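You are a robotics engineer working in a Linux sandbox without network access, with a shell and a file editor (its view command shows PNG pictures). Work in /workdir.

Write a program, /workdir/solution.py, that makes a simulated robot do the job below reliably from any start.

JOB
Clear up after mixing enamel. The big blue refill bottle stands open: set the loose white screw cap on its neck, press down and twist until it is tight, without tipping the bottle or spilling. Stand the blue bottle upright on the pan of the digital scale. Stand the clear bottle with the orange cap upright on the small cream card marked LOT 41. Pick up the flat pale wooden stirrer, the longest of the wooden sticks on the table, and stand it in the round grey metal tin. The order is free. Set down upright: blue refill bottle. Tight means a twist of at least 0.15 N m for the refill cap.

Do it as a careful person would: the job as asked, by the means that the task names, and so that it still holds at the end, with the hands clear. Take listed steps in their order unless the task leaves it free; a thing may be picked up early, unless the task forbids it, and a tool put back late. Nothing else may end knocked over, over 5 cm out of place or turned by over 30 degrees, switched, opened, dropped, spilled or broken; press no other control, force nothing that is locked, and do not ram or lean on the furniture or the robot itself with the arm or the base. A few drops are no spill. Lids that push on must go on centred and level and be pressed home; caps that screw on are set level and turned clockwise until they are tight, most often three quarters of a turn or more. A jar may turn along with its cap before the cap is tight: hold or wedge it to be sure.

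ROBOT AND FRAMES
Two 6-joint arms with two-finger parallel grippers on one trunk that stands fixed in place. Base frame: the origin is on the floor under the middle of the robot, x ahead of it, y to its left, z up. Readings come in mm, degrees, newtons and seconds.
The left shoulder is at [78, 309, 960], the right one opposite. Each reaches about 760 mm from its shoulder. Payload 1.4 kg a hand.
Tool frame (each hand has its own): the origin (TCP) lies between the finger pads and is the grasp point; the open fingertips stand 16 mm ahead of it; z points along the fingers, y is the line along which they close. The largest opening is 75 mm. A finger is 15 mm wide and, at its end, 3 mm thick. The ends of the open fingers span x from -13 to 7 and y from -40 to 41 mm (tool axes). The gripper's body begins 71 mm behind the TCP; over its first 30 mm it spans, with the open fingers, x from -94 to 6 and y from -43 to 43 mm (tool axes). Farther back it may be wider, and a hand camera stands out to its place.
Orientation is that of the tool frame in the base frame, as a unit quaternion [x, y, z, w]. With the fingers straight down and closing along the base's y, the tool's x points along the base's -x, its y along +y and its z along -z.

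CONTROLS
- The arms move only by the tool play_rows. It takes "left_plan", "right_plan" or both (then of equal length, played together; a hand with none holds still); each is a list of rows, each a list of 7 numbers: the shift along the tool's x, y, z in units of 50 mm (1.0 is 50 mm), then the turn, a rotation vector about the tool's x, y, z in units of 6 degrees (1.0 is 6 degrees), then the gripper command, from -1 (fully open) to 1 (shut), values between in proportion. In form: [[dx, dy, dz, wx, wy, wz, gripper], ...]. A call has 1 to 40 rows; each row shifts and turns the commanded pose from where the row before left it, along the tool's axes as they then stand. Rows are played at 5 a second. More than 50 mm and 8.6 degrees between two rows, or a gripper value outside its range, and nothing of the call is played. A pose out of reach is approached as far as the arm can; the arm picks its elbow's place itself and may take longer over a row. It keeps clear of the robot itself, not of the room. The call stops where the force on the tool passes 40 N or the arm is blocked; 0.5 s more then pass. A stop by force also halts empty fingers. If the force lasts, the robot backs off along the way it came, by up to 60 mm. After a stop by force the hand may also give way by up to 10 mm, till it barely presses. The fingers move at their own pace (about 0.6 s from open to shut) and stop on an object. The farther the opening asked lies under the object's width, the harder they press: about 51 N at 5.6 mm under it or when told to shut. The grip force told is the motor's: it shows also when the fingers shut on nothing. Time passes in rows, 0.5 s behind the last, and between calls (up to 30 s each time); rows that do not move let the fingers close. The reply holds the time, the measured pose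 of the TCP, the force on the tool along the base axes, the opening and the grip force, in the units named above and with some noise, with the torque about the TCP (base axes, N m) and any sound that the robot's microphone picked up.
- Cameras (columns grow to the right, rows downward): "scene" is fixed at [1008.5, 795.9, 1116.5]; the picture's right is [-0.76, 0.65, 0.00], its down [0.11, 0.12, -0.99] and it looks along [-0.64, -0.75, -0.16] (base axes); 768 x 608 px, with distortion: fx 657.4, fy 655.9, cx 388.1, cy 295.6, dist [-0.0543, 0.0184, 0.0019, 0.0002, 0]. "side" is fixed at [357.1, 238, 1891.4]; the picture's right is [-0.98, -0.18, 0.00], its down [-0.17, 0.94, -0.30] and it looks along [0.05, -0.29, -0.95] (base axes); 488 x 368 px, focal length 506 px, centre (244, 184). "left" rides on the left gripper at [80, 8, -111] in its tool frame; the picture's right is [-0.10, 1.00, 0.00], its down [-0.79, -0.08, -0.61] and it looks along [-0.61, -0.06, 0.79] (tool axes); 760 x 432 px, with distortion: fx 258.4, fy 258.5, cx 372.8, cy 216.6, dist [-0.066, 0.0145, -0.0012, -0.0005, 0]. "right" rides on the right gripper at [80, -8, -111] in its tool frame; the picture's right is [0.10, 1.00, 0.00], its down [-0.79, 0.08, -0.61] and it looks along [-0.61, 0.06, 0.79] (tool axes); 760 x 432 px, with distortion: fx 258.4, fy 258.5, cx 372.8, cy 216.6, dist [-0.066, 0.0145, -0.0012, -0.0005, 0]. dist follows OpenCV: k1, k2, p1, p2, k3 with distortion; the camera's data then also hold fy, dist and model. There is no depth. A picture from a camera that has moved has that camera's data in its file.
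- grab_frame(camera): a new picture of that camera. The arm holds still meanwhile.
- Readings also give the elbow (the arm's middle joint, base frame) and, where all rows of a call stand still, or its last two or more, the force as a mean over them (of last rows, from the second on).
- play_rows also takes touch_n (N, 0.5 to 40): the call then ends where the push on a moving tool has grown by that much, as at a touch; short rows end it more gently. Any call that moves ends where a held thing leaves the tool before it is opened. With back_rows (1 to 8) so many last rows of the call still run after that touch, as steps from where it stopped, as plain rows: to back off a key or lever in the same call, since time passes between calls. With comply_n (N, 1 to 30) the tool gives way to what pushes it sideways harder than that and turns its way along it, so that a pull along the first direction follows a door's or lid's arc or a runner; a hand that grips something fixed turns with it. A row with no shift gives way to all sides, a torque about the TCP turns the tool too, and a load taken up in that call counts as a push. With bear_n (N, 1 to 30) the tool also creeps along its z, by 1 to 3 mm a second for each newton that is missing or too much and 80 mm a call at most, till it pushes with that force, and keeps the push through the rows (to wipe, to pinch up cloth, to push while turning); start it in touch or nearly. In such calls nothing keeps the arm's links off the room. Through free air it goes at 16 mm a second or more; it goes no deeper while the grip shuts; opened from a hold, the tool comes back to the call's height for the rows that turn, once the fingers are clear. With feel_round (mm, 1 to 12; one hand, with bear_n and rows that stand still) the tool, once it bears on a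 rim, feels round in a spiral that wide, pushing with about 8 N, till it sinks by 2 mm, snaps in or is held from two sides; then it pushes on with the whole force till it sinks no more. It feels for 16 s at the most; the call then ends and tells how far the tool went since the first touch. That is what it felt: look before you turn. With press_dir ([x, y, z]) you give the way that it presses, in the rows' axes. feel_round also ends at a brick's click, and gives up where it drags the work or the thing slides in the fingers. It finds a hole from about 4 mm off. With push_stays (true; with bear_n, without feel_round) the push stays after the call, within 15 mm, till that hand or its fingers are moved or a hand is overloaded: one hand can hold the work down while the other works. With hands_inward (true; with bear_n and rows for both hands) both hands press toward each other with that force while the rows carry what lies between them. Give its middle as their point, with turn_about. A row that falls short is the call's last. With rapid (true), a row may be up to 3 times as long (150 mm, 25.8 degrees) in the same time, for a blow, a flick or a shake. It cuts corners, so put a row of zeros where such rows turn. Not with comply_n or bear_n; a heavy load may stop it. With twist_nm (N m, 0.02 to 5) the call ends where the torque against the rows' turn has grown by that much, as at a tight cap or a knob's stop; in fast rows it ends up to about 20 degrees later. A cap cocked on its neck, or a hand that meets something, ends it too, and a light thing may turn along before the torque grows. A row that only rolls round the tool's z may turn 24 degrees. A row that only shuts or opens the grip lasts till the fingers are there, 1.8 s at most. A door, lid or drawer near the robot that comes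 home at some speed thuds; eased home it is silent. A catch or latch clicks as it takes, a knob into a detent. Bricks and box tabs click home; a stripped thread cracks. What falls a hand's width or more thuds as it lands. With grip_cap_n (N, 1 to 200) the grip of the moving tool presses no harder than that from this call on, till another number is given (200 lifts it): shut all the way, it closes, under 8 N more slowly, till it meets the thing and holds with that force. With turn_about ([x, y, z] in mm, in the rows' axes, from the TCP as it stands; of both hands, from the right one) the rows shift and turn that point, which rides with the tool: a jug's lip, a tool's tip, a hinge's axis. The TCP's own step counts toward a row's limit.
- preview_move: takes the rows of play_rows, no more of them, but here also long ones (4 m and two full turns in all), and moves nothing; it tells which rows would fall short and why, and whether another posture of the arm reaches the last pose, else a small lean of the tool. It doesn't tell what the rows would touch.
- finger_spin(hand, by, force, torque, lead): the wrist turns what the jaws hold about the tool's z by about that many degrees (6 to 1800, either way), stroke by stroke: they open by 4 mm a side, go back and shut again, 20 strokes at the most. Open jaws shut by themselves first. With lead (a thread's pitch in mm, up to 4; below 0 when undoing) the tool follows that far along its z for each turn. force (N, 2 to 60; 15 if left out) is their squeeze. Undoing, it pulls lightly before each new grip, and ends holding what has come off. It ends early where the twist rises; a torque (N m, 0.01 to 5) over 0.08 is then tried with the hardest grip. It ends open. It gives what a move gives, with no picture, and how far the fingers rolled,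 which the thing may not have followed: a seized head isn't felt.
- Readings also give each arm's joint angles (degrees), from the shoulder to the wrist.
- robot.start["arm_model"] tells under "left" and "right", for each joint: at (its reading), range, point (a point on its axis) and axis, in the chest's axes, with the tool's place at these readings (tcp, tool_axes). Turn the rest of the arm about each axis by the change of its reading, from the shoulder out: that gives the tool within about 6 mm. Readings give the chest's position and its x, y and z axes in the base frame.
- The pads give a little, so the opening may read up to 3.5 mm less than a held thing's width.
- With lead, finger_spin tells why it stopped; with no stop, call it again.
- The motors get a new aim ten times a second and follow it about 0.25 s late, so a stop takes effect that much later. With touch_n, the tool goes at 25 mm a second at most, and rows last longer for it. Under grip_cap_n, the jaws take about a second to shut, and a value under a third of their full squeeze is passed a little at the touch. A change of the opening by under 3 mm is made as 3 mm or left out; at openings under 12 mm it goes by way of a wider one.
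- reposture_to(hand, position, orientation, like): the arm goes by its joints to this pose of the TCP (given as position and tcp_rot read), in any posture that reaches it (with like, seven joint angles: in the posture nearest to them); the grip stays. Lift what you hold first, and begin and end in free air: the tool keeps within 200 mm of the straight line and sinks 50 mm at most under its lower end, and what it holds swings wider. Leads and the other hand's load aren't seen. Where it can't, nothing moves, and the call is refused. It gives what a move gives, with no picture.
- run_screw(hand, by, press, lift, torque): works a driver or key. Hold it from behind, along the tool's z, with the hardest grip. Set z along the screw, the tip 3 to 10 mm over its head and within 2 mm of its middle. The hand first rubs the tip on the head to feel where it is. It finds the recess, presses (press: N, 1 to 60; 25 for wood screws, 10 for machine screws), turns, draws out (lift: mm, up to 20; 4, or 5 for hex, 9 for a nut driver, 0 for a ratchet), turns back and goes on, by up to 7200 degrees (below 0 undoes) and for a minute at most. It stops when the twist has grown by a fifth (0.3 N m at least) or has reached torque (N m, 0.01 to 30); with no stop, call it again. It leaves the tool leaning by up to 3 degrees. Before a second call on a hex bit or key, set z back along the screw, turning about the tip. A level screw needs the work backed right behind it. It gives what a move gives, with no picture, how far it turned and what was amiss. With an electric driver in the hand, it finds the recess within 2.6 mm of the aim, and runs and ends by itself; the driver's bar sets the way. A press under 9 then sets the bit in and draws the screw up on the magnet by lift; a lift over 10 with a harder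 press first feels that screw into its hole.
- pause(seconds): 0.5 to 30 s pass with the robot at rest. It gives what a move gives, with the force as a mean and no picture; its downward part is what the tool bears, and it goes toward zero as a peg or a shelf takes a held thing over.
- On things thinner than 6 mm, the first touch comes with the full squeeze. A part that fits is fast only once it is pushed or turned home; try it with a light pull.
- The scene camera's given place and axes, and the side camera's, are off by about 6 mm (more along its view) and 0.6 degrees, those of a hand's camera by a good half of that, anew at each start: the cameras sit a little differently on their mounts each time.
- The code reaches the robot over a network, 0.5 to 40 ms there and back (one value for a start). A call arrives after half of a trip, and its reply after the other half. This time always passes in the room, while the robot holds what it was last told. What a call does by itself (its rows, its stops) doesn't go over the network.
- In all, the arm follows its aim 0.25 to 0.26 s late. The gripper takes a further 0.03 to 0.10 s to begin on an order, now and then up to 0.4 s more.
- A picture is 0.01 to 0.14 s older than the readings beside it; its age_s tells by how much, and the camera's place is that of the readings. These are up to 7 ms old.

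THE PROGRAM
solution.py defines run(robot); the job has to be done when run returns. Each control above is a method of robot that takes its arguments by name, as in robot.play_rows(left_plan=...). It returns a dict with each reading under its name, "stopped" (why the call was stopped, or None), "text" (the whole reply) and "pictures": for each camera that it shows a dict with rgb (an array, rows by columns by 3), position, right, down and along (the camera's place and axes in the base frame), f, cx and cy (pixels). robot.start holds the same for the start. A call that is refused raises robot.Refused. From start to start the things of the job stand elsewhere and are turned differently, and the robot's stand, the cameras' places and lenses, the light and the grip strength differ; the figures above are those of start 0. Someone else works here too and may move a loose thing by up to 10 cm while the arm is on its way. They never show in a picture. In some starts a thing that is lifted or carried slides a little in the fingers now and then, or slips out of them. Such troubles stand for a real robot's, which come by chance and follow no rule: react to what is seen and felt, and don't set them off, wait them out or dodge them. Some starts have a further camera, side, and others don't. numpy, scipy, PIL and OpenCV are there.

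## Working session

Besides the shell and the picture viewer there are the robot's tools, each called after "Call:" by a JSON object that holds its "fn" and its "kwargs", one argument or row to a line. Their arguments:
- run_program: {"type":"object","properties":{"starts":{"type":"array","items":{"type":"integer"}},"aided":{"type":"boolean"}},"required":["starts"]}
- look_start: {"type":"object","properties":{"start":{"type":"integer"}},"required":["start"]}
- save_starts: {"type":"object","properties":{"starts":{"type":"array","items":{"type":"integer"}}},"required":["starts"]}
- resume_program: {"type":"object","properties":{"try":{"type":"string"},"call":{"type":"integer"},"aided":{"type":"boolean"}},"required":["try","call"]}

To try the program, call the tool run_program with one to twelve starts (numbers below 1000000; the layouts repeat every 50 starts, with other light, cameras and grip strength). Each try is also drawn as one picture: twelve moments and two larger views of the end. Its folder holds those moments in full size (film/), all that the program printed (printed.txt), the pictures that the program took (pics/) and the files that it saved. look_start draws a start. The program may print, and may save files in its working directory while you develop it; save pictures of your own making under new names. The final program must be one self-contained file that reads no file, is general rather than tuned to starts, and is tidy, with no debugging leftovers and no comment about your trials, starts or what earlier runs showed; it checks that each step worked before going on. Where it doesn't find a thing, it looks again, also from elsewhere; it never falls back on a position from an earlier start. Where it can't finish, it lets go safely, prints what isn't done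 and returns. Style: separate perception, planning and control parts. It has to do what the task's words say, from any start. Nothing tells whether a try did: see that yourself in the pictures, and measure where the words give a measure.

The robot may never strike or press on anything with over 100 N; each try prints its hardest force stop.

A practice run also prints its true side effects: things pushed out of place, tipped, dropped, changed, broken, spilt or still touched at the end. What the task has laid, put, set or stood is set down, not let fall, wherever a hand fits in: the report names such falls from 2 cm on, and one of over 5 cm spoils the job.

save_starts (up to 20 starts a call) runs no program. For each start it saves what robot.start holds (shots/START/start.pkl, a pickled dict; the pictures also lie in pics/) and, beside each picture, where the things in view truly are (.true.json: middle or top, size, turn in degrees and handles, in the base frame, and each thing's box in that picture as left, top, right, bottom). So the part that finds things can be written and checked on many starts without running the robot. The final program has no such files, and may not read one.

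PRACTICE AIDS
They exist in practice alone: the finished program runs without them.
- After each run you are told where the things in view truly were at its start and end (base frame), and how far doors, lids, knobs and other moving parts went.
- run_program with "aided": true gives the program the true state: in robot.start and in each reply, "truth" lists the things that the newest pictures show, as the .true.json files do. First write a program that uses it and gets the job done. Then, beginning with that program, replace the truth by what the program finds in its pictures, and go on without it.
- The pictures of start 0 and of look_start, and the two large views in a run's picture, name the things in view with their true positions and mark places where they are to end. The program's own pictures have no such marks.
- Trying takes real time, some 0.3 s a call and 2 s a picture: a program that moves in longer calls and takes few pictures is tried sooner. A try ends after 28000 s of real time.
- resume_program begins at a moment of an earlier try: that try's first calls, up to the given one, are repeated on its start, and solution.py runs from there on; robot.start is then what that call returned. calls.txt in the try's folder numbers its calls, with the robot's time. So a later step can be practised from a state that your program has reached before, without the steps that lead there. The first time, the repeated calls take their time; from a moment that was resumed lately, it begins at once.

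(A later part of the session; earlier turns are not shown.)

```bash
cd /workdir; cat src/30_things.py src/35_bench.py
```

```text
# ======================================================================================
# Perception: the things, found by their colour and then fitted by their outline
# ======================================================================================

EDGE_REACH = 80


def rings(*profile):
    """Corner points of a round convex part, from pairs of radius and height."""
    rim = heading(np.linspace(0, 2 * np.pi, 48, endpoint=False))
    return np.vstack([at_height(radius * rim, z) for radius, z in profile])


def slab(length, width, corner, *heights):
    """Corner points of a box with rounded upright edges."""
    rim = heading((np.arange(32) + 0.5) * np.pi / 16)
    xy = np.sign(rim) * (np.array([length, width]) / 2 - corner) + corner * rim
    return np.vstack([at_height(xy, z) for z in heights])


def ramp(value, low, high):
    return np.clip((value - low) / (high - low), 0, 1)


def blueness(red, green, blue):
    return ramp((blue - np.maximum(red, green)) / (blue + 15), 0.15, 0.35)


def orangeness(red, green, blue):
    hue = (green - blue) / np.maximum(red - blue, 1)
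    return ramp((red - blue) / (red + 15), 0.45, 0.6) * ramp(hue, 0.08, 0.18) * ramp(hue, 0.68, 0.55)


def whiteness(red, green, blue):
    return np.log(np.minimum(np.minimum(red, green), blue) + 10)


def creaminess(red, green, blue):
    return np.log(red + green + 20)


def woodiness(red, green, blue):
    hue = (green - blue) / np.maximum(red - blue, 1)
    return ramp((red - blue) / (red + 15), 0.15, 0.4) * ramp(hue, 0.35, 0.5) * np.log(np.maximum(red + green, 80) / 80)


def greenness(red, green, blue):
    return (2 * green - red - blue) / (green + 15)


def darkness(red, green, blue):
    return -np.log(np.maximum(np.maximum(red, green), blue) + 10)


def smoothness(red, green, blue):
    grey = np.log(red + green + blue + 30)
    specks = cv2.GaussianBlur(grey, (0, 0), 1.0) - cv2.GaussianBlur(grey, (0, 0), 2.2)
    return ramp(cv2.blur(np.abs(specks), (5, 5)), 0.016, 0.004)


class Shape:
    """A kind of thing; its frame has its origin in the middle of its foot.

    `parts` are convex, the lowest first. `slices` are level cuts through it that show its
    `tint` by at least `contrast` more than what lies around them.
    """

    def __init__(self, name, parts, tint, slices, contrast, least=0.07, yaws=1):
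        self.name, self.parts, self.tint, self.slices = name, parts, tint, slices
        self.contrast, self.least, self.yaws = contrast, least, yaws
        self.points = np.vstack(parts)
        self.height = self.points[:, 2].max()
        self.radius = norm(self.points[:, :2], axis=1).max()

    def distance(self, frame, points):
        """How far points are from the upright cylinder or box that holds the thing."""
        local = (points - frame[:3, 3]) @ frame[:3, :3]
        if self.yaws == 1:
            aside = np.hypot(local[..., 0], local[..., 1]) - self.radius
        else:
            aside = (np.abs(local[..., :2]) - self.points[:, :2].max(0)).max(-1)
        above = local[..., 2] - self.height
        return np.where((aside > 0) & (above > 0), np.hypot(aside, above), np.maximum(aside, above))

    def balls(self, frame):
        """Balls (x, y, z, radius) along the thing's longest axis."""
        if self.yaws == 1:
            radius, ends = self.radius, np.outer([self.radius, self.height - self.radius], UP)
        else:
            radius, ends = self.points[:, 1].max(), self.points[:, 0].max() * np.array([[-1, 0, 0], [1, 0, 0]])
        ends = ends if self.height > self.radius or self.yaws > 1 else np.outer([8, 8], UP)
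        centres = np.linspace(*ends, 1 + int(norm(ends[1] - ends[0]) / 15))
        return np.column_stack([place(frame, centres), np.full(len(centres), radius)])

    def outline(self, view, frame):
        """Own points on the visible outline, their pixels and the outward normals there."""
        found, covers = [], []
        for part in self.parts[::-1]:
            pixels = view.project(place(frame, part))
            order = cv2.convexHull(pixels, returnPoints=False)[:, 0]
            order = np.append(order, order[0])
            along = np.concatenate([[0], np.cumsum(norm(np.diff(part[order], axis=0), axis=1))])
            marks = np.arange(0, along[-1], max(along[-1] / 90, 2.0))
            points, ahead = (np.transpose([np.interp(marks + lead, along, c) for c in part[order].T])
                             for lead in (0.0, 0.2))
            here = view.project(place(frame, points))
            tangents = unit(view.project(place(frame, ahead)) - here + 1e-9)
            free = [all(cv2.pointPolygonTest(cover, tuple(map(float, p)), True) < -1 for cover in covers) for p in here]
            found.append(np.hstack([points, here, tangents[:, ::-1] * [1, -1]])[free])
            covers.append(pixels[order])
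        return np.split(np.vstack(found), [3, 5], axis=1)


BOTTLE_PARTS = [rings((24, 0), (28, 4.5), (28, 94.5), (14, 115.5)), rings((15, 115.5), (15, 117))]
BOTTLE_SLICES = [rings((26, 3)), rings((27, 92))]
OPEN_BOTTLE = Shape("blue bottle", BOTTLE_PARTS + [rings((11.7, 117), (11.7, 133)), rings((10.3, 133))],
                    blueness, BOTTLE_SLICES, 0.18)
BOTTLE = Shape("blue bottle", BOTTLE_PARTS + [rings((15, 120), (15, 136))], blueness, BOTTLE_SLICES, 0.18)
CAP = Shape("white cap", [rings((15, 0.5), (15, 16)), rings((15, 16))], whiteness, [rings((15, 16))], 0.25)
HARDENER = Shape("clear bottle", [rings((19, 1), (19, 74.5), (11, 92)), rings((13.3, 92.5), (13.3, 110.7))],
                 orangeness, [rings((13.5, 110)), rings((13.5, 98))], 0.3)
TIN = Shape("tin", [rings((25.7, 0), (25.7, 70)), rings((24.4, 70))], darkness, [rings((25, 70))], 0.3)
CARD = Shape("card", [slab(130, 90, 0.1, 0.5)], creaminess, [slab(130, 90, 0.1, 0.5)], 0.15, yaws=24)
SCALE = Shape("scale", [slab(220, 169, 21, 17.5)], smoothness, [slab(212, 162, 20, 18)], 0.3, yaws=24)
STIRRER = Shape("stirrer", [slab(139, 8.2, 0.1, 2.5, 3.5)], woodiness, [slab(140, 9, 0.1, 3)], 0.25, yaws=60)
STANDING_STIRRER = Shape("stirrer", [rings((48, 0), (48, 125))], woodiness, [], 0.25)


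def level_picture(views, tint, grid, z):
    """The views' mean tint on the level z, and where any of them shows it."""
    total, weight = np.zeros(grid.shape, np.float32), np.zeros(grid.shape, np.float32)
    coarse = Grid(grid.low + 1.5 * grid.cell, grid.xy(grid.shape) + 2 * grid.cell, 4 * grid.cell)
    points = at_height(coarse.points(), z)
    for view in views:
        offsets = points - view.eye
        steep = -offsets[..., 2] / norm(offsets, axis=-1)
        worth = ramp(steep, 0.3, 0.55) * (place(inverse(view.pose), points)[..., 2] > 30) / norm(offsets, axis=-1)
        fine = cv2.resize(np.dstack([view.project(points), worth]).astype(np.float32), None, fx=4, fy=4)
        fine = fine[:grid.shape[0], :grid.shape[1]]
        pixels = np.ascontiguousarray(fine[..., :2])
        worth = fine[..., 2] * cv2.remap(view.open, pixels, None, cv2.INTER_NEAREST)
        total += worth * cv2.remap(view.tinted(tint), pixels, None, cv2.INTER_LINEAR)
        weight += worth
    return total / np.maximum(weight, 1e-6), (weight > 1e-3).astype(np.float32)


def candidates(shape, views, level, region, count):
    """The poses in a convex region at which the shape's slices stand out most, with their contrast."""
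    margin = shape.radius + 15
    grid = Grid(region.min(0) - margin, region.max(0) + margin, np.clip(shape.radius / 25, 2.0, 4.0))
    half = int(margin / grid.cell)
    patch = Grid([-half * grid.cell] * 2, [(half + 0.5) * grid.cell] * 2, grid.cell)
    band = cv2.getStructuringElement(cv2.MORPH_ELLIPSE, (9, 9))
    yaws = np.arange(shape.yaws) * np.pi / shape.yaws
    scores = np.zeros((shape.yaws,) + grid.shape, np.float32)
    for cut in shape.slices:
        tint, shown = level_picture(views, shape.tint, grid, level + cut[0, 2])
        for k, yaw in enumerate(yaws):
            inner = patch.filled(cut @ turn(2, yaw).T)
            outer = cv2.dilate(inner, band) - inner
            inner = cv2.erode(inner, np.ones((3, 3))) if inner.sum() > 500 else inner
            kernels = inner / inner.sum(), outer / outer.sum()
            shares = [np.maximum(cv2.filter2D(shown, -1, kernel), 1e-3) for kernel in kernels]
            within, without = (cv2.filter2D(tint * shown, -1, kernel) / share for kernel, share in zip(kernels, shares))
            scores[k] += (within - without) * shares[0] ** 0.4 * (np.minimum(*shares) > 0.4) / len(shape.slices)
    best, found = scores.max(0) * grid.filled(region), []
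    while len(found) < count and best.max() > shape.contrast:
        row, column = np.unravel_index(best.argmax(), best.shape)
        frame = pose(turn(2, yaws[scores[:, row, column].argmax()]), at_height(grid.xy([row, column]), level))
        found.append((frame, float(best[row, column])))
        cv2.circle(best, (int(column), int(row)), int(max(30, shape.radius / 2) / grid.cell), 0, -1)
    return found


def edge_profiles(shape, view, frame, spans):
    """Edge strength across the outline, and how each outline point moves with the thing."""
    points, pixels, normals = shape.outline(view, frame)
    moved = view.project(place(frame @ nudge(0.01 * np.diag(spans)), points))
    slopes = ((moved - pixels) * normals).sum(-1).T / 0.01
    across = pixels[:, None] + normals[:, None] * (np.arange(-EDGE_REACH - 1, EDGE_REACH + 2)[:, None] / 2)
    across = across.astype(np.float32)
    colours = cv2.remap(view.tinted(), across, None, cv2.INTER_LINEAR, borderMode=cv2.BORDER_REPLICATE)
    shown = cv2.remap(view.open, across, None, cv2.INTER_NEAREST) > 0
    steps = norm(colours[:, 2:] - colours[:, :-2], axis=-1)
    strength = np.where(shown[:, 1:-1], steps / (steps + 0.12), 0.25)
    usable = shown[:, EDGE_REACH - 3:EDGE_REACH + 6].all(1)
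    return strength[usable].astype(np.float32), slopes[usable], len(points)


def fit_outline(shape, views, frame, spans):
    """Shift and turn a thing within `spans` till its outline lies on the pictures' edges.

    Returns its pose, how clearly the edges stand out there and how many outlines' worth was seen.
    """
    trials = np.random.default_rng(0).uniform(-1, 1, (900, 6)) * (np.asarray(spans) > 0)
    trials[0] = 0
    spacing = 2 / len(trials) ** (1 / np.count_nonzero(spans))
    for part in (1.0, 0.5, 0.25, 0.1, 0.04):
        seen = [edge_profiles(shape, view, frame, part * spans) for view in views]
        strength, slopes = (np.vstack([one[k] for one in seen]) for k in (0, 1))
        if len(strength) < 12:
            return frame, 0.0, 0.0
        blur = max(0.5, 0.5 * spacing * float(np.median(norm(slopes, axis=1))))
        smooth = cv2.GaussianBlur(strength, (2 * int(3 * blur) + 1, 1), blur)
        places = np.clip(EDGE_REACH + 2 * trials @ slopes.T, 0, 2 * EDGE_REACH).astype(np.float32)
        rows = np.broadcast_to(np.arange(len(slopes), dtype=np.float32), places.shape)
        scores = cv2.remap(smooth, places, np.ascontiguousarray(rows), cv2.INTER_LINEAR).mean(1)
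        frame = frame @ nudge(trials[scores.argmax()] * part * spans)
    beside = np.median(strength[:, EDGE_REACH - 30:EDGE_REACH + 31].mean(0))
    return frame, float(scores.max() - beside), sum(len(one[0]) / one[2] for one in seen)


def best_views(shape, views, frame, count=5):
    """The views that show most of a thing, nearest first."""
    points = place(frame, shape.points[::4])
    worth = [view.sample(points)[1].mean() ** 2 * (view.focal[0] / norm(view.eye - points.mean(0))) for view in views]
    return [views[k] for k in np.argsort(worth)[::-1][:count] if worth[k] > 0.35 * max(worth) > 0]


def around(xy, radius):
    return np.asarray(xy)[:2] + rings((radius, 0))[:, :2]


def find(shape, views, level, region, count=8):
    """The pose of the thing that stands or lies at this level in a convex region, or None."""
    spans = np.array([7, 7, 0, 0, 0, radians(6) * (shape.yaws > 1)])
    best, most = None, shape.least
    for frame, contrast in candidates(shape, views, level, region, count):
        frame, clarity, _ = fit_outline(shape, best_views(shape, views, frame), frame, spans)
        if clarity * contrast > most:
            best, most = frame, clarity * contrast
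    return best


def half_turned(frame):
    return frame @ pose(turn(2, np.pi), np.zeros(3))


def toward_display(scale, views):
    """The scale's pose, turned so that its x axis points to the end with the greenish display."""
    display = at_height(np.transpose(combinations(np.arange(78, 95, 4), np.arange(-24, 25, 4))), SCALE.height)
    ends, green = (scale, half_turned(scale)), []
    for end in ends:
        samples = [view.sample(place(end, display), view.tinted(greenness)) for view in best_views(SCALE, views, scale)]
        green.append(np.median(np.concatenate([[0]] + [values[shown] for values, shown in samples])))
    return ends[int(np.argmax(green))]


def stirrer_in_tin(tin, views):
    """How well a wooden stick that leans out of the tin stands out in these views."""
    toward, lean = combinations(radians(np.arange(0, 360, 4)), radians([18, 23, 28, 33]))
    along = at_height(heading(toward) * np.sin(lean)[:, None], np.cos(lean))
    rim = tin[:3, 3] + at_height(22 * heading(toward), TIN.height)
    points = rim[:, None] + along[:, None] * np.arange(10, 56, 3)[:, None]
    contrasts = []
    for view in views:
        aside = 10 * unit(np.cross(points - view.eye, along[:, None]))
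        wood, shown = view.sample(np.array([points, points + aside, points - aside]), view.tinted(woodiness))
        step = np.where(shown.all(0), wood[0] - wood[1:].mean(0), 0)
        contrasts.append(step.sum(1) / np.maximum(shown.all(0).sum(1), 8))
    return float(np.mean(contrasts, 0).max())
# ======================================================================================
# Perception: the table top and whatever else stands on it
# ======================================================================================

UNSEEN_HEIGHT = 150.0
GOALS = {BOTTLE.name: (SCALE, (-18, 0, 18)), HARDENER.name: (CARD, (0, 0, 0.5)), STIRRER.name: (TIN, (0, 0, 3))}


def bare_table(views, grid, level):
    """For each view, the cells where its specks match those of another view: bare table."""
    points, slopes = at_height(grid.points(), level), []
    for view in views:
        shade, shown = view.sample(points, view.tinted(creaminess))
        shown &= norm(points[..., :2] - view.eye[:2], axis=-1) < 2.6 * (view.eye[2] - level)
        down, across = np.gradient(cv2.GaussianBlur(shade, (0, 0), 0.7))
        slope = (down + 1j * across).astype(np.complex64)
        slopes.append(slope / (np.abs(slope) + 0.003) * shown)
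    bare = np.zeros((len(views),) + grid.shape, np.uint8)
    for a, first in enumerate(views):
        for b, second in enumerate(views[:a]):
            if norm(first.eye - second.eye) > 40:
                alike = cv2.blur((slopes[a] * slopes[b].conj()).real, (9, 9))
                both = slopes[a] * slopes[b]
                one_way = np.hypot(cv2.blur(both.real, (9, 9)), cv2.blur(both.imag, (9, 9)))
                alike = ((alike - 0.6 * one_way) > 0.42).astype(np.uint8)
                alike = cv2.morphologyEx(alike, cv2.MORPH_OPEN, np.ones((5, 5), np.uint8))
                bare[a] |= alike
                bare[b] |= alike
    disc = cv2.getStructuringElement(cv2.MORPH_ELLIPSE, (11, 11))
    return np.array([cv2.erode(cv2.dilate(seen, np.ones((3, 3))), disc, borderValue=0) for seen in bare])


def table_outline(bare, grid):
    """The corners of the convex table top, as far as it was seen."""
    seen = cv2.morphologyEx(bare.max(0), cv2.MORPH_CLOSE, np.ones((15, 15), np.uint8))
    _, labels, stats, _ = cv2.connectedComponentsWithStats(seen)
    cells = np.argwhere(labels == 1 + stats[1:, cv2.CC_STAT_AREA].argmax()).astype(np.int32)
    return grid.xy(cv2.convexHull(cells)[:, 0])


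class Bench:
    """Where the job's things are, and how much room the rest of the table leaves."""

    EXTENT = ([-100, -850], [950, 850])
    CELL = 6.0
    OVERSIZE = 6.0

    def __init__(self, views, level, bases):
        self.level, self.bases = level, np.array(bases)[:, :2]
        self.grid = Grid(*self.EXTENT, self.CELL)
        self.places = {}
        fine = Grid(*self.EXTENT, 2.0)
        bare = bare_table(views, fine, level)
        self.top = table_outline(bare, fine)
        self.heights = self.carved(views, bare, fine)
        self.inland = ndimage.distance_transform_edt(self.grid.filled(self.top), self.CELL)
        self.field = None

    def carved(self, views, bare, fine):
        """How tall something may be on each cell, given that no sight line to bare table is blocked."""
        heights, xy = np.full(self.grid.shape, UNSEEN_HEIGHT), self.grid.points()
        for view, seen in zip(views, bare):
            above = view.eye[2] - self.level
            for z in np.arange(0.0, UNSEEN_HEIGHT, 3.0):
                behind = view.eye[:2] + (xy - view.eye[:2]) * above / (above - z)
                heights[(heights > z) & (seen[fine.index(behind)] > 0)] = z
        return heights

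    def map_clutter(self):
        """Turn the heights, less what the things found explain, into distances to the clutter."""
        xy, heights = self.grid.points(), self.heights.copy()
        for shape, frame in self.places.values():
            heights[shape.distance(frame, at_height(xy, self.level)) < 14 + shape.height / 8] = 0
        hull = self.grid.filled(np.vstack([self.top, self.bases])) > 0
        heights[hull & (self.inland < 20) & (ndimage.distance_transform_edt(hull, self.CELL) > 30)] = 0
        heights[~hull & (norm(xy[..., None, :] - self.bases, axis=-1).min(-1) > 450)] = 400
        heights = ndimage.grey_opening(heights, size=(3, 3))
        heights[(xy[..., 0] < 160) & (np.abs(xy[..., 1]) < 440)] = 108
        heights[norm(xy, axis=-1) < 60] = 400
        self.clutter = heights
        free = np.arange(1, 60) * self.CELL > heights[..., None]
        self.field = ndimage.distance_transform_edt(free, self.CELL).astype(np.float32) + self.OVERSIZE

    def note(self, shape, frame):
        self.places[shape.name] = shape, frame

    @contextmanager
    def supposing(self):
        """Whatever is noted meanwhile is forgotten afterwards."""
        places = dict(self.places)
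        try:
            yield
        finally:
            self.places = places

    def goal(self, shape):
        """Where the foot of a thing is to stand in the end."""
        base, point = GOALS[shape.name]
        return place(self.where(base), point)

    def where(self, shape):
        if shape.name not in self.places:
            raise Setback(f"the {shape.name} was not found")
        return self.places[shape.name][1]

    def room(self, points, but=()):
        """How far points are from the clutter and from the things, but for those named."""
        layer = np.clip(np.rint((points[..., 2] - self.level) / self.CELL) - 1, 0, self.field.shape[2] - 1)
        room = self.field[(*self.grid.index(points), layer.astype(int))]
        for name, (shape, frame) in self.places.items():
            if name not in but:
                room = np.minimum(room, shape.distance(frame, points))
        return room
```

```bash
cd /workdir; cat src/40_planning.py
```

```text
# ======================================================================================
# Planning: grasps, places and ways that are in reach and leave room to everything else
# ======================================================================================

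Move = namedtuple("Move", "hand take goal cost")
Grip = namedtuple("Grip", "height opening width force standoff slack")

GRIPS = {
    BOTTLE.name: Grip(height=80, opening=75, width=55, force=28, standoff=105, slack=5.0),
    HARDENER.name: Grip(height=60, opening=68, width=37, force=22, standoff=95, slack=5.0),
    CAP.name: Grip(height=16, opening=52, width=28.5, force=25, standoff=70, slack=1.5),
    STIRRER.name: Grip(height=0, opening=32, width=8, force=30, standoff=70, slack=4.0),
}
NO_LOAD = np.zeros((0, 4))
STROKE = radians(np.linspace(-75, 75, 7))
NECK_HEIGHT = 133.0
SEAT_HEIGHT = 123.5
TWIST_HEIGHT = 138.0
TWIST_OPENING = 44.0
HOLD_STANDOFF = 80.0
STICK_ENTRY = 85.0
RELAY_COST = 5.0
TIGHT_TWIST = 0.4


def stick_grasps():
    """Tool poses in the lying stirrer's frame, by tilt, way round and end; and what speaks against the tilt."""
    tilt, flip, end = combinations(radians(np.arange(0, 41, 8)), [0, np.pi], [0, np.pi])
    corners = aim(-56 * at_height(heading(end), 0.0), end, tilt)
    return corners @ pose(turn(2, flip), [-7, 0, -16]), (tilt / radians(35)) ** 2


STICK_GRASPS, STICK_STEEPNESS = stick_grasps()


def back(poses, distance):
    """Tool poses drawn back along the fingers."""
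    return poses @ shift(z=-distance)


def raised(poses, height):
    return pose(poses[..., :3, :3], poses[..., :3, 3] + np.multiply.outer(height, UP))


def upright(frame, foot):
    """A thing's pose, set level and shifted so that its foot is at this point."""
    return pose(turn(2, bearing(frame[:2, 1]) - np.pi / 2), foot)


def between_fingers(tool, shape, frame):
    """The pose in the tool frame of a thing that the fingers have centred and squared up."""
    squared = upright(tool, frame[:3, 3])
    held = inverse(tool) @ (half_turned(squared) if squared[:3, 0] @ frame[:3, 0] < 0 else squared)
    held[1, 3] = -held[1, 2] * GRIPS[shape.name].height
    return held


def cheapest(costs, what):
    index = np.unravel_index(np.argmin(costs), np.shape(costs))
    if not np.isfinite(np.asarray(costs)[index]):
        raise Setback(f"no arm finds room {what}")
    return index


def polyline(corners, count):
    """Points along legs between corners (second last axis), `count` to a leg."""
    parts = np.arange(1, count + 1)[:, None] / count
    legs = corners[..., :-1, None, :] * (1 - parts) + corners[..., 1:, None, :] * parts
    return np.concatenate([corners[..., :1, :], legs.reshape(*corners.shape[:-2], -1, corners.shape[-1])], -2)


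class Planner:
    """Rates candidate poses by the arm's leeway and by the room around it, and picks the best."""

    def __init__(self, hands, bench):
        self.hands, self.bench = hands, bench

    def other(self, hand):
        return next(other for other in self.hands.values() if other is not hand)

    def room(self, hand, angles, opening, load=NO_LOAD, but=(), low=True, beside=None):
        """The least distance from an arm to the table, the things and the other arm.

        With `low`, the fingertips and the load are meant to come near the table. `beside` holds
        the other arm's balls, if it has to be reckoned with.
        """
        centres, radii = hand.balls(angles, opening, load)
        tips = np.flatnonzero(np.vstack([gripper_balls(opening), load])[:, 2] > -20)
        above = centres[..., 2] - self.bench.level
        above[..., tips] += 30 * low
        room = np.minimum(self.bench.room(centres, but), above)
        if beside is not None:
            theirs, sizes = beside
            near = np.all((centres > theirs.min(0) - 130) & (centres < theirs.max(0) + 130), -1)
            room[near] = np.minimum(room[near], (cdist(centres[near], theirs) - sizes).min(1))
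        return (room - radii).min(-1)

    def strain(self, hand, angles, opening, wanted=25.0, **options):
        """What speaks against these angles; infinite where the arm can't take them."""
        leeway = hand.arm.leeway(angles)
        cost, reached = np.full(leeway.shape, np.inf), leeway > 2
        room = self.room(hand, angles[reached], opening, **options)
        cramped = (4 * np.maximum(1 - room / wanted, 0)) ** 2 + (np.maximum(14 - leeway[reached], 0) / 6) ** 2
        cost[reached] = np.where(room > -3, cramped, np.inf)
        return cost

    def cost(self, hand, poses, opening, **options):
        return self.strain(hand, hand.angles_for(poses), opening, **options)

    def approach_cost(self, hand, poses, shape, onto=()):
        """The cost of coming to these grasps along the fingers, and of lifting from there."""
        grip = GRIPS[shape.name]
        stages = [poses, back(poses, grip.standoff / 2), back(poses, grip.standoff), raised(poses, 25.0)]
        return self.cost(hand, np.array(stages), grip.opening, but=[shape.name, *onto]).max(0)

    def grasps_around(self, hand, shape, foot, tilts, onto=()):
        """Grasps of a round thing for each tilt (rows) and swing about it (columns), with their costs."""
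        swings, tilts = radians(np.arange(-120, 121, 15)), radians(tilts)[:, None]
        azimuths = bearing(foot[:2] - hand.arm.base[:2]) + swings
        if shape is CAP:
            poses = raised(back(aim(foot, azimuths, tilts), 8), 2 + 8 * np.cos(tilts) + 7 * np.sin(tilts))
        else:
            poses = aim(foot + GRIPS[shape.name].height * UP, azimuths, tilts)
        awkward = (swings / radians(70)) ** 2 + ((tilts - radians(5)) / radians(30)) ** 2
        return poses, self.approach_cost(hand, poses, shape, onto) + awkward

    def move(self, shape, goal, onto=()):
        """The hand and the tool poses with which to take a round thing and stand it at a point."""
        tilts = np.arange(0, 41, 5) if shape is CAP else np.arange(-10, 61, 10)
        moves = []
        for hand in self.hands.values():
            takes, take_costs = self.grasps_around(hand, shape, self.bench.where(shape)[:3, 3], tilts)
            leave_costs = self.grasps_around(hand, shape, goal, tilts, onto)[1]
            moves += [Move(hand, takes[k, take.argmin()], goal, take.min() + leave.min())
                      for k, (take, leave) in enumerate(zip(take_costs, leave_costs))]
        return moves[cheapest([move.cost for move in moves], f"to move the {shape.name}")[0]]

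    def leave(self, hand, goal, onto=()):
        """The tool pose that stands a round thing, as it lies in the hand, upright at a point."""
        shape, foot = hand.shape, hand.pose @ hand.held
        swing = wrapped(bearing(hand.pose[:2, 1]) - np.pi / 2 - bearing(foot[:2, 3] - hand.arm.base[:2]))
        turns = radians(np.arange(-120, 121, 15))
        azimuths = bearing(goal[:2] - hand.arm.base[:2]) + turns
        across = hand.held[:3, :3].T @ [0, 1, 0]
        poses = pose(turn(2, azimuths + np.pi / 2 - bearing(across)), goal) @ inverse(hand.held)
        costs = self.approach_cost(hand, poses, shape, onto) + (turns / radians(70)) ** 2 + np.abs(turns - swing) / 4
        return poses[cheapest(costs, f"to set the {shape.name} down")]

    def carry(self, hand, leave):
        """Angles along a low way on which a held thing stays upright, ending a little above `leave`."""
        shape, start = hand.shape, hand.pose
        first, last = start[:3, 3], leave[:3, 3]
        length, ahead = norm(last[:2] - first[:2]), heading(bearing(last - first))
        part, aside, lift = combinations([0.0, 0.3, 0.55, 0.8], np.arange(-180, 181, 60), [0, 25, 60, 105, 140])
        via = first[:2] + np.outer(part * length, ahead) + np.outer(aside, [-ahead[1], ahead[0]])
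        low, high = first[2] + lift, np.maximum(first[2] + lift, last[2] + 20)
        corners = np.stack([at_height(np.tile(first[:2], (len(via), 1)), low), at_height(via, low),
                            at_height(via, high), at_height(np.tile(last[:2], (len(via), 1)), high),
                            np.tile(last + 20 * UP, (len(via), 1))], 1)
        points = polyline(corners, 8)
        steps = norm(np.diff(points, axis=1), axis=-1)
        done = np.cumsum(np.pad(steps, ((0, 0), (1, 0))), 1) / (steps.sum(1, keepdims=True) + 1e-6)
        radial = bearing(points[..., :2] - hand.arm.base[:2])
        level = [wrapped(bearing(end[:2, 1]) - np.pi / 2 - bearing(end[:2, 3] - hand.arm.base[:2]))
                 for end in (start, leave)]
        turned = radial + level[0] + done * (level[1] - level[0]) + np.pi / 2 - bearing(leave[:2, 1])
        angles = hand.angles_for(pose(turn(2, turned) @ leave[:3, :3], points))
        other = self.other(hand)
        costs = self.strain(hand, angles, hand.opening, 18.0, load=hand.load, but=[shape.name],
                            beside=other.balls(other.angles))
        costs = costs.max(1) + costs.mean(1) + (steps * (points[:, 1:, 2] - first[2] + 60)).sum(1) / 6000
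        costs[self.bench.inland[self.bench.grid.index(via)] < np.minimum(40, np.abs(aside))] = np.inf
        return angles[cheapest(costs, f"to carry the {shape.name}")]

    def travel(self, hand, target):
        """Angles along a way from where the hand is to a tool pose, up over everything on the table."""
        ends = np.array([hand.angles, hand.angles_for(target)])
        if hand.arm.leeway(ends[1]) < 0:
            raise Setback("a pose is out of reach")
        height, pull = combinations([0, 130, 190, 250], [0, 50, 110, 170])
        stops = []
        for angles in ends:
            tool = hand.pose_at(angles)
            inward = at_height(np.outer(pull, unit(hand.arm.base[:2] - tool[:2, 3])), 0.0)
            lift = np.maximum(self.bench.level + height - tool[2, 3], 0)
            found = hand.angles_for(raised(pose(tool[:3, :3], tool[:3, 3] + inward), lift))
            found = np.vstack([angles, found[hand.arm.leeway(found) > 2]])
            stops.append(np.unique(found.round(4), axis=0))
        one, two = combinations(*[np.arange(len(found)) for found in stops])
        paths = polyline(np.stack(np.broadcast_arrays(ends[0], stops[0][one], stops[1][two], ends[1]), 1), 8)
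        other = self.other(hand)
        room = self.room(hand, paths, hand.opening, hand.load, hand.holding, False,
                         other.balls(other.angles))
        points = hand.arm.forward(paths)[..., :3, 3]
        steps = norm(np.diff(points, axis=1), axis=-1) + 100 * np.abs(np.diff(paths, axis=1)).max(-1)
        skimming = ramp(points[:, 1:, 2] - self.bench.level, 190, 120) * norm(np.diff(points[..., :2], axis=1), axis=-1)
        costs = (steps * (1 + (np.maximum(50 - room[:, 1:], 0) / 12) ** 2) + 2 * skimming).sum(1)
        costs[room.min(1) < min(8, room[0, 0] - 3, room[0, -1] - 3)] = np.inf
        return paths[cheapest(costs, "for a way")]

    def holds(self, holder, spots):
        """Side grasps, camera up, that hold the bottle at each spot while its cap is twisted."""
        swings = radians(np.r_[-90:-49:4, 50:91:4])
        azimuths = bearing(spots[:, None, :2] - holder.arm.base[:2]) + swings
        poses = aim(spots[:, None] + 82 * UP, azimuths, radians(68)) @ pose(turn(2, np.pi), [0, 0, -5])
        stages = np.array([poses, raised(poses, HOLD_STANDOFF)])
        return poses, self.cost(holder, stages, FULL_OPENING, wanted=20.0, but=[BOTTLE.name, CAP.name]).max(0)

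    def strokes(self, capper, spots):
        """Tool poses of a clockwise stroke on the cap of a bottle at each spot."""
        azimuths = bearing(spots[:, None, :2] - capper.arm.base[:2]) - STROKE
        return aim(spots[:, None] + TWIST_HEIGHT * UP, azimuths, 0.0)

    def twist_costs(self, capper, spots):
        poses = self.strokes(capper, spots)
        stages = np.concatenate([poses[:, ::3], raised(poses[:, :1], 40.0), raised(poses[:, -1:], 40.0)], 1)
        return self.cost(capper, stages, TWIST_OPENING, but=[BOTTLE.name, CAP.name]).max(1)

    def twist(self, spot):
        """Which hand twists the cap of the bottle at this spot, and the grasp with which the other holds it."""
        plans = []
        for capper in self.hands.values():
            holder = self.other(capper)
            (poses,), (costs,) = self.holds(holder, spot[None])
            costs += self.twist_costs(capper, spot[None])
            centres, radii = capper.balls(capper.angles_for(self.strokes(capper, spot[None])[0]), TWIST_OPENING)
            beside = centres.reshape(-1, 3), np.tile(radii, len(centres))
            costs += self.cost(holder, poses, 56, wanted=15.0, but=[BOTTLE.name, CAP.name], beside=beside)
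            plans.append((capper, poses[costs.argmin()], costs.min()))
        return plans[cheapest([plan[2] for plan in plans], "to twist the cap")[0]]

    def free_spots(self, shape):
        """Points of the table where a thing can be put without touching another."""
        bench = self.bench
        spots = at_height(bench.grid.points()[::4, ::4][bench.inland[::4, ::4] > shape.radius + 17], bench.level)
        room = np.min([bench.room(spots + z * UP, [shape.name]) for z in (30, 60)], 0)
        apart = np.min([other.distance(frame, spots) for name, (other, frame) in bench.places.items()
                        if name != shape.name], 0)
        return spots[(apart > shape.radius + 22) & (room > 30)]

    def work_spot(self):
        """Where the bottle should stand to be capped: where it is, or the nearest better place."""
        bench, here = self.bench, self.bench.where(BOTTLE)[:3, 3]
        spots = self.free_spots(BOTTLE)
        spots = np.vstack([here, spots[norm(spots[:, None, :2] - bench.bases, axis=-1).max(1) < 620]])
        costs = np.min([self.twist_costs(capper, spots) + self.holds(self.other(capper), spots)[1].min(1)
                        for capper in self.hands.values()], 0)
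        detours = np.r_[0, 5 + norm(spots[1:] - here, axis=1) / 100]
        bounds, costs = costs + detours, np.full(len(spots), np.inf)
        for k in np.argsort(bounds)[:70]:
            if bounds[k] < costs.min() - 0.5:
                costs[k] = self.capping_cost(spots[k]) + detours[k]
        return spots[cheapest(costs, "to work on the bottle")]

    def capping_cost(self, spot):
        """What it takes to bring the bottle to a spot, and to put its cap on and twist it there."""
        with self.bench.supposing(), suppress(Setback):
            cost = self.move(BOTTLE, spot).cost / 2 if norm(spot - self.bench.where(BOTTLE)[:3, 3]) > 1 else 0
            self.bench.note(BOTTLE, shift(*spot))
            if CAP.name in self.bench.places:
                cost += self.move(CAP, spot + NECK_HEIGHT * UP, [BOTTLE.name]).cost / 2
            return cost + self.twist(spot)[2]
        return np.inf

    def stick_entries(self, hand, held):
        """Tool poses that have the stirrer, as it lies in the hand, deep in the tin; with costs and ways out."""
        tipward = -np.sign(inverse(held)[0, 3])
        lean, toward, spin = combinations(radians([0, 7, 13, 18]), radians(np.arange(0, 360, 30)),
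                                          radians(np.arange(0, 360, 15)))
        axes = turn(2, toward) @ turn(1, lean) @ turn(2, spin - toward) @ turn(1, tipward * np.pi / 2)
        outward = -tipward * axes[:, :, 0]
        middle = self.bench.where(TIN)[:3, 3] + 40 * UP + outward * (70 - 31)
        poses = pose(axes, middle) @ inverse(held)
        above = pose(poses[:, :3, :3], poses[:, :3, 3] + STICK_ENTRY * outward)
        costs = self.cost(hand, np.array([poses, above, back(poses, 45)]), 32, but=[STIRRER.name]).max(0)
        return poses, above, costs + (lean / radians(9)) ** 2

    def stick_costs(self, hand, frames):
        """The costs of each of the stirrer's grasps (columns) where it lies in these ways (rows)."""
        return self.approach_cost(hand, frames[:, None] @ STICK_GRASPS, STIRRER) + STICK_STEEPNESS

    def stick_move(self):
        """How to take the lying stirrer for the tin; if that is awkward, how to lay it down elsewhere first."""
        frame, moves = self.bench.where(STIRRER), []
        spots = self.free_spots(STIRRER)
        spots = spots[np.argsort(norm(spots - frame[:3, 3], axis=1))[:240:8]]
        spot, yaw = combinations(np.arange(len(spots)), radians(np.arange(0, 360, 20)))
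        others = pose(turn(2, yaw), spots[spot])
        for hand in self.hands.values():
            takes = self.stick_costs(hand, frame[None])[0]
            if np.isfinite(takes.min()):
                entries = np.repeat([self.stick_entries(hand, inverse(grasp))[2].min() for grasp in STICK_GRASPS[::2]], 2)
                direct = takes + entries
                moves.append(Move(hand, frame @ STICK_GRASPS[direct.argmin()], None, direct.min()))
                if direct.min() > RELAY_COST and len(others):
                    there = self.stick_costs(hand, others)
                    onward = (there + entries).min(1) + norm(others[:, :3, 3] - frame[:3, 3], axis=1) / 200
                    relayed = takes + there + onward[:, None] + RELAY_COST
                    other, grasp = np.unravel_index(relayed.argmin(), relayed.shape)
                    moves.append(Move(hand, frame @ STICK_GRASPS[grasp], others[other], relayed.min()))
        return moves[cheapest([move.cost for move in moves] + [np.inf], "to move the stirrer")[0]]

    def order(self, shapes):
        """The order in which these things, being put away, are least in each other's way."""
        def cost(order):
            total = 0.0
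            with self.bench.supposing(), suppress(Setback):
                for shape in order:
                    goal = self.bench.goal(shape)
                    total += (self.stick_move() if shape is STIRRER else self.move(shape, goal)).cost
                    self.bench.note(STANDING_STIRRER if shape is STIRRER else shape, shift(*goal))
                return total
            return np.inf

        return min(permutations(shapes), key=cost)

    def viewpoints(self, hand, point, tilt=15.0, toward=None):
        """Tool poses from which a hand's camera sees a point, the best first."""
        swing, tilts, distance = combinations(radians(np.arange(-60, 61, 20)), radians(np.arange(0, 61, 12)),
                                              [110, 160, 220, 300, 400])
        azimuths = bearing(point[:2] - hand.arm.base[:2]) + swing
        poses = aim(point, azimuths, tilts) @ pose(np.eye(3), -np.outer(distance, UP))
        other = self.other(hand)
        theirs, sizes = other.balls(other.angles)
        costs = self.cost(hand, poses, hand.opening, wanted=60.0, low=False, beside=(theirs, sizes))
        costs += distance / 60 + (swing / radians(50)) ** 2 + ((degrees(tilts) - tilt) / 20) ** 2
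        costs += 20 * ramp(poses[:, 2, 3] - self.bench.level, 160, 100)
        eyes = place(poses, [[80, 0, -111]])
        sights = point + (eyes - point) * np.linspace(0.2, 1, 9)[:, None]
        hidden = (cdist(sights.reshape(-1, 3), theirs) - sizes).min(1).reshape(len(poses), -1).min(1)
        costs += 8 * ramp(np.minimum(hidden, self.bench.room(sights).min(1)), 20, 0)
        if toward is not None:
            costs += 6 * np.sin(azimuths - toward) ** 2
        return poses[np.argsort(costs)[:np.isfinite(costs).sum()]]
```

```bash
cd /workdir; cat src/50_control.py src/60_scout.py
```

```text
# ======================================================================================
# Control: one hand, moved in true poses
# ======================================================================================

class Rig:
    """The robot with its newest readings, its two hands and their calibration."""

    def __init__(self, robot):
        self.robot, self.readings = robot, robot.start
        chest = np.array(robot.start["chest position"])
        arms = {side: Arm(robot.start["arm_model"][side], chest) for side in SIDES}
        self.hands = {side: Hand(self, side, arms[side]) for side in SIDES}
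        self.fixed_cameras = [name for name in robot.start["pictures"] if name not in SIDES]
        views = [View(robot.start["pictures"][side], side, hand.angles) for side, hand in self.hands.items()]
        self.calibration = Calibration(arms, views)

    def call(self, control, **arguments):
        try:
            reply = getattr(self.robot, control)(**arguments)
        except self.robot.Refused as refusal:
            raise Setback(f"{control} was refused: {refusal}") from None
        if "left_position" in reply:
            self.readings = reply
        return reply

    def look(self, camera):
        """A new view, with what the robot's own arms hide masked out."""
        picture = self.call("grab_frame", camera=camera)["pictures"][camera]
        own = self.hands.get(camera)
        view = View(picture, camera, own.angles) if own else View(picture)
        if own:
            view.pose = self.calibration.camera(camera, own.angles)
            margin = 20 if self.calibration.map_points is None else 4
            for corners in gripper_hulls(own.opening):
                view.cover(place(own.pose, corners), margin)
        for hand in self.hands.values():
            if hand is not own:
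                view.cover_balls(*hand.balls(hand.angles, load=NO_LOAD))
        if own and self.calibration.map_points is not None:
            self.calibration.locate(view)
        return view


class Hand:
    """One arm. Its `angles` are as read; its poses are true ones, by the calibration."""

    def __init__(self, rig, side, arm):
        self.rig, self.side, self.arm = rig, side, arm
        self.command = -1.0
        self.shape = self.held = None

    def reading(self, name):
        return self.rig.readings[f"{self.side}_{name}"]

    @property
    def angles(self):
        return self.arm.angles(self.reading("joint angles"))

    @property
    def opening(self):
        return self.reading("gripper_width")

    @property
    def holding(self):
        return [self.shape.name] if self.shape else []

    @property
    def load(self):
        return self.shape.balls(self.held) if self.shape else NO_LOAD

    def error(self, angles):
        return self.rig.calibration.error(self.side, angles)

    @property
    def pose(self):
        angles = self.angles
        rounding = place(self.arm.stand, self.reading("position") - self.arm.base) - self.arm.forward(angles)[:3, 3]
        return shift(*rounding) @ self.pose_at(angles)

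    def pose_at(self, angles):
        return self.arm.forward(angles + self.error(angles))

    def angles_for(self, poses):
        true = self.arm.backward(poses)
        return true - self.error(true - self.error(true))

    def balls(self, angles, opening=None, load=None):
        fingers = gripper_balls(self.opening if opening is None else opening)
        return arm_balls(self.arm, angles + self.error(angles), np.vstack([fingers, self.load if load is None else load]))

    def play(self, steps, **options):
        """Play steps (shift and rotation vector each) from the commanded pose on."""
        rows = [[*map(float, step / spread(50, 6)), self.command] for step in steps]
        for k in range(0, len(rows), 40):
            stopped = self.rig.call("play_rows", **{f"{self.side}_plan": rows[k:k + 40]}, **options)["stopped"]
            if stopped:
                raise Setback(f"the {self.side} arm was stopped: {stopped}")

    def follow(self, path, pace=30.0):
        """Go along a fine path of angles, easing in and out, at up to `pace` mm a row."""
        poses = self.arm.forward(path)
        steps = gap(poses[:-1], poses[1:])
        effort = np.max([norm(steps[:, :3], axis=1), degrees(norm(steps[:, 3:], axis=1)) * 5,
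                         degrees(np.abs(np.diff(path, axis=0)).max(1)) * 3], axis=0)
        done = np.concatenate([[0], np.cumsum(effort + 1e-6)])
        count = int(np.ceil(done[-1] / pace))
        sizes = np.minimum(1, np.minimum(np.arange(count + 2) + 1, count + 2 - np.arange(count + 2)) / 3)
        marks = np.concatenate([[0], np.cumsum(sizes) / sizes.sum()]) if count > 1 else np.array([0.0, 1.0])
        poses = self.arm.forward(np.array([np.interp(marks * done[-1], done, joint) for joint in path.T]).T)
        self.play(gap(poses[:-1], poses[1:]))

    def swing_to(self, target):
        self.follow(np.linspace(self.angles, self.angles_for(target), 40))

    def slide(self, start, end, pace=15.0):
        """Command the straight way between two true poses, wherever the tool has got to."""
        self.follow(self.angles_for(straight(start, end, 24)), pace)

    def rise(self, height):
        self.slide(self.pose, raised(self.pose, height))

    def move_to(self, target, within=2.5):
        """Go straight to a true pose and work off what friction leaves, down to `within` mm."""
        self.slide(self.pose, target)
        for _ in range(6):
            miss = gap(self.pose, target)
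            if norm(miss[:3]) < within and degrees(norm(miss[3:])) < 0.7 * within:
                break
            self.slide(self.pose, self.pose @ nudge(0.8 * miss))

    def lower(self, target):
        """Sink through a true pose in small steps till the hand is borne; returns how far above it that is."""
        heights = [self.pose[2, 3] - target[2, 3]]
        while heights[-1] > -25:
            miss = gap(self.pose, raised(target, heights[-1]))
            self.slide(self.pose, raised(self.pose @ nudge(0.6 * miss * (norm(miss[:3]) > 0.4)), -3.0))
            heights.append(self.pose[2, 3] - target[2, 3])
            patience = 4 if heights[0] - heights[-1] > 3 else 7
            if len(heights) > patience and heights[-1 - patience] - heights[-1] < 2:
                self.rise(9.0)
                return heights[-1]
        raise Setback("nothing bears the hand where it should")

    def rest(self, rows=2):
        self.play(np.zeros((rows, 6)))

    def open_to(self, width):
        self.command = 1 - 2 * width / FULL_OPENING
        self.shape = self.held = None
        self.play(np.zeros((1, 6)))

    def shut(self, force, width):
        """Close the fingers on something this wide."""
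        self.command = 1.0
        self.play(np.zeros((1, 6)), grip_cap_n=force)
        self.rest()
        if abs(self.opening - width) > 4:
            raise Setback(f"the fingers closed to {self.opening:.0f} mm instead of {width:.0f} mm")
# ======================================================================================
# Control: taking the cameras where they are needed
# ======================================================================================

REST = (-45, 220, 0, 0, 260)
TOUR = ((-55, 200, -12, 0, 250), (-60, 300, 0, -20, 260), (-25, 330, 10, 30, 240), (5, 280, -5, 0, 240),
        (8, 440, 25, -30, 240), (25, 340, 0, 50, 205), (32, 500, 35, 20, 260), (52, 350, -3, -35, 210))


def station(hand, inward, reach, tilt, roll, height):
    """A tool pose over the table, mirrored for the two arms (degrees and mm)."""
    sign = 1 if hand.side == "right" else -1
    azimuth = radians(sign * inward)
    point = at_height(hand.arm.base[:2] + reach * heading(azimuth), TABLE_GUESS + height)
    return aim(point, azimuth, radians(tilt)) @ pose(turn(2, radians(sign * roll)), np.zeros(3))


class Scout:
    """Surveys the table, and keeps what the bench knows of the things up to date."""

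    def __init__(self, rig):
        self.rig, self.hands = rig, list(rig.hands.values())
        for hand in self.hands:
            hand.swing_to(station(hand, *REST))
        views = [view for hand in self.hands for view in self.tour(hand)] + self.overview()
        rig.calibration.fit(views)
        self.fixed_poses = [view.pose for view in views if not view.side]
        self.bench = bench = Bench(views, rig.calibration.table, [hand.arm.base for hand in self.hands])
        self.planner = Planner(rig.hands, bench)
        for shape in (OPEN_BOTTLE, CAP, HARDENER, TIN, CARD, SCALE, STIRRER):
            self.spot(shape, views, bench.level, bench.top)
        bench.map_clutter()

    def tour(self, hand):
        views = []
        for stop in TOUR:
            hand.swing_to(station(hand, *stop))
            hand.rest()
            views.append(self.rig.look(hand.side))
        hand.swing_to(station(hand, *REST))
        return views

    def overview(self):
        views = [self.rig.look(camera) for camera in self.rig.fixed_cameras]
        for view, known in zip(views, getattr(self, "fixed_poses", [])):
            view.pose = known
        return views

    def go(self, hand, target, within=4.0):
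        hand.follow(self.planner.travel(hand, target), 22.0 if hand.shape else 30.0)
        hand.move_to(target, within)

    def withdraw(self, hand):
        rest = station(hand, *REST)
        if norm(gap(hand.pose, rest)[:3]) > 30:
            try:
                path = self.planner.travel(hand, rest)
            except Setback:
                hand.rise(max(rest[2, 3] - 60 - hand.pose[2, 3], 10))
                path = np.linspace(hand.angles, hand.angles_for(rest), 40)
            hand.follow(path)

    def watch(self, hand, point, tilt=15.0, toward=None, skip=0):
        """A view of a point from where this hand sees it well; `skip` passes over the best places."""
        for target in self.planner.viewpoints(hand, point, tilt, toward)[skip:skip + 4]:
            with suppress(Setback):
                path = self.planner.travel(hand, target)
                break
        else:
            return []
        hand.follow(path)
        hand.rest()
        return [self.rig.look(hand.side)]

    def spot(self, shape, views, level, region, count=8):
        """Note where these views show a thing within a region; tells whether they do."""
        frame = find(shape, views, level, region, count)
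        if frame is not None:
            self.bench.note(shape, toward_display(frame, views) if shape is SCALE else frame)
        return frame is not None

    def sight(self, shape, views):
        """Note where these views show a thing near its last place; tells whether they do."""
        last = self.bench.where(shape)
        if not self.spot(shape, views, last[2, 3], around(last[:2, 3], 125), 3):
            return False
        if last[:3, 0] @ self.bench.where(shape)[:3, 0] < 0:
            self.bench.note(shape, half_turned(self.bench.where(shape)))
        return True

    def confirm(self, shape, views):
        """Correct a thing's place by its outline; tells whether the views show it there."""
        frame, clarity, seen = fit_outline(shape, views, self.bench.where(shape), np.array([6, 6, 0, 0, 0, 0]))
        if clarity > 0.16 and seen > 0.15:
            self.bench.note(shape, frame)
        return clarity > 0.16 and seen > 0.15

    def inspect(self, shape, views=()):
        """Where a thing is now: by the given views, else from near its last place, else from all over."""
        views, free = list(views), [hand for hand in self.hands if hand.command < 1]
        if views and self.sight(shape, views):
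            return self.bench.where(shape)
        if shape.name in self.bench.places:
            point = self.bench.where(shape)[:3, 3] + shape.height / 2 * UP
            free.sort(key=lambda hand: norm(hand.arm.base - point))
            for hand, skip in [(hand, skip) for skip in (0, 8) for hand in free]:
                views += self.watch(hand, point, skip=skip)
                if views and self.sight(shape, views):
                    return self.bench.where(shape)
        for hand in free:
            self.withdraw(hand)
        views = self.overview() + [view for hand in free * (len(free) == 2) for view in self.tour(hand)]
        if not self.spot(shape, views, self.bench.level, self.bench.top):
            raise Setback(f"the {shape.name} was not found")
        return self.bench.where(shape)

    def check_held(self, hand, views):
        """Note it if a held thing has slid in the fingers, and mask it out in these views."""
        believed = hand.pose @ hand.held
        frame, clarity, _ = fit_outline(hand.shape, views, believed, np.array([10, 1, 10, 0, radians(8), 0]))
        slid = norm(place(frame, hand.shape.points) - place(believed, hand.shape.points), axis=1).max()
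        if clarity > 0.2 and slid > GRIPS[hand.shape.name].slack:
            hand.held = inverse(hand.pose) @ frame
        for view in views:
            view.cover(place(hand.pose @ hand.held, hand.shape.points), 1)

    def cap_on_bottle(self, views):
        """Whether these views show the cap sitting on the bottle's neck."""
        seat = self.bench.where(BOTTLE)[:3, 3] + SEAT_HEIGHT * UP
        cap = find(CAP, views, seat[2], around(seat, 8), 1)
        return cap is not None and norm(cap[:3, 3] - seat) < 4
```

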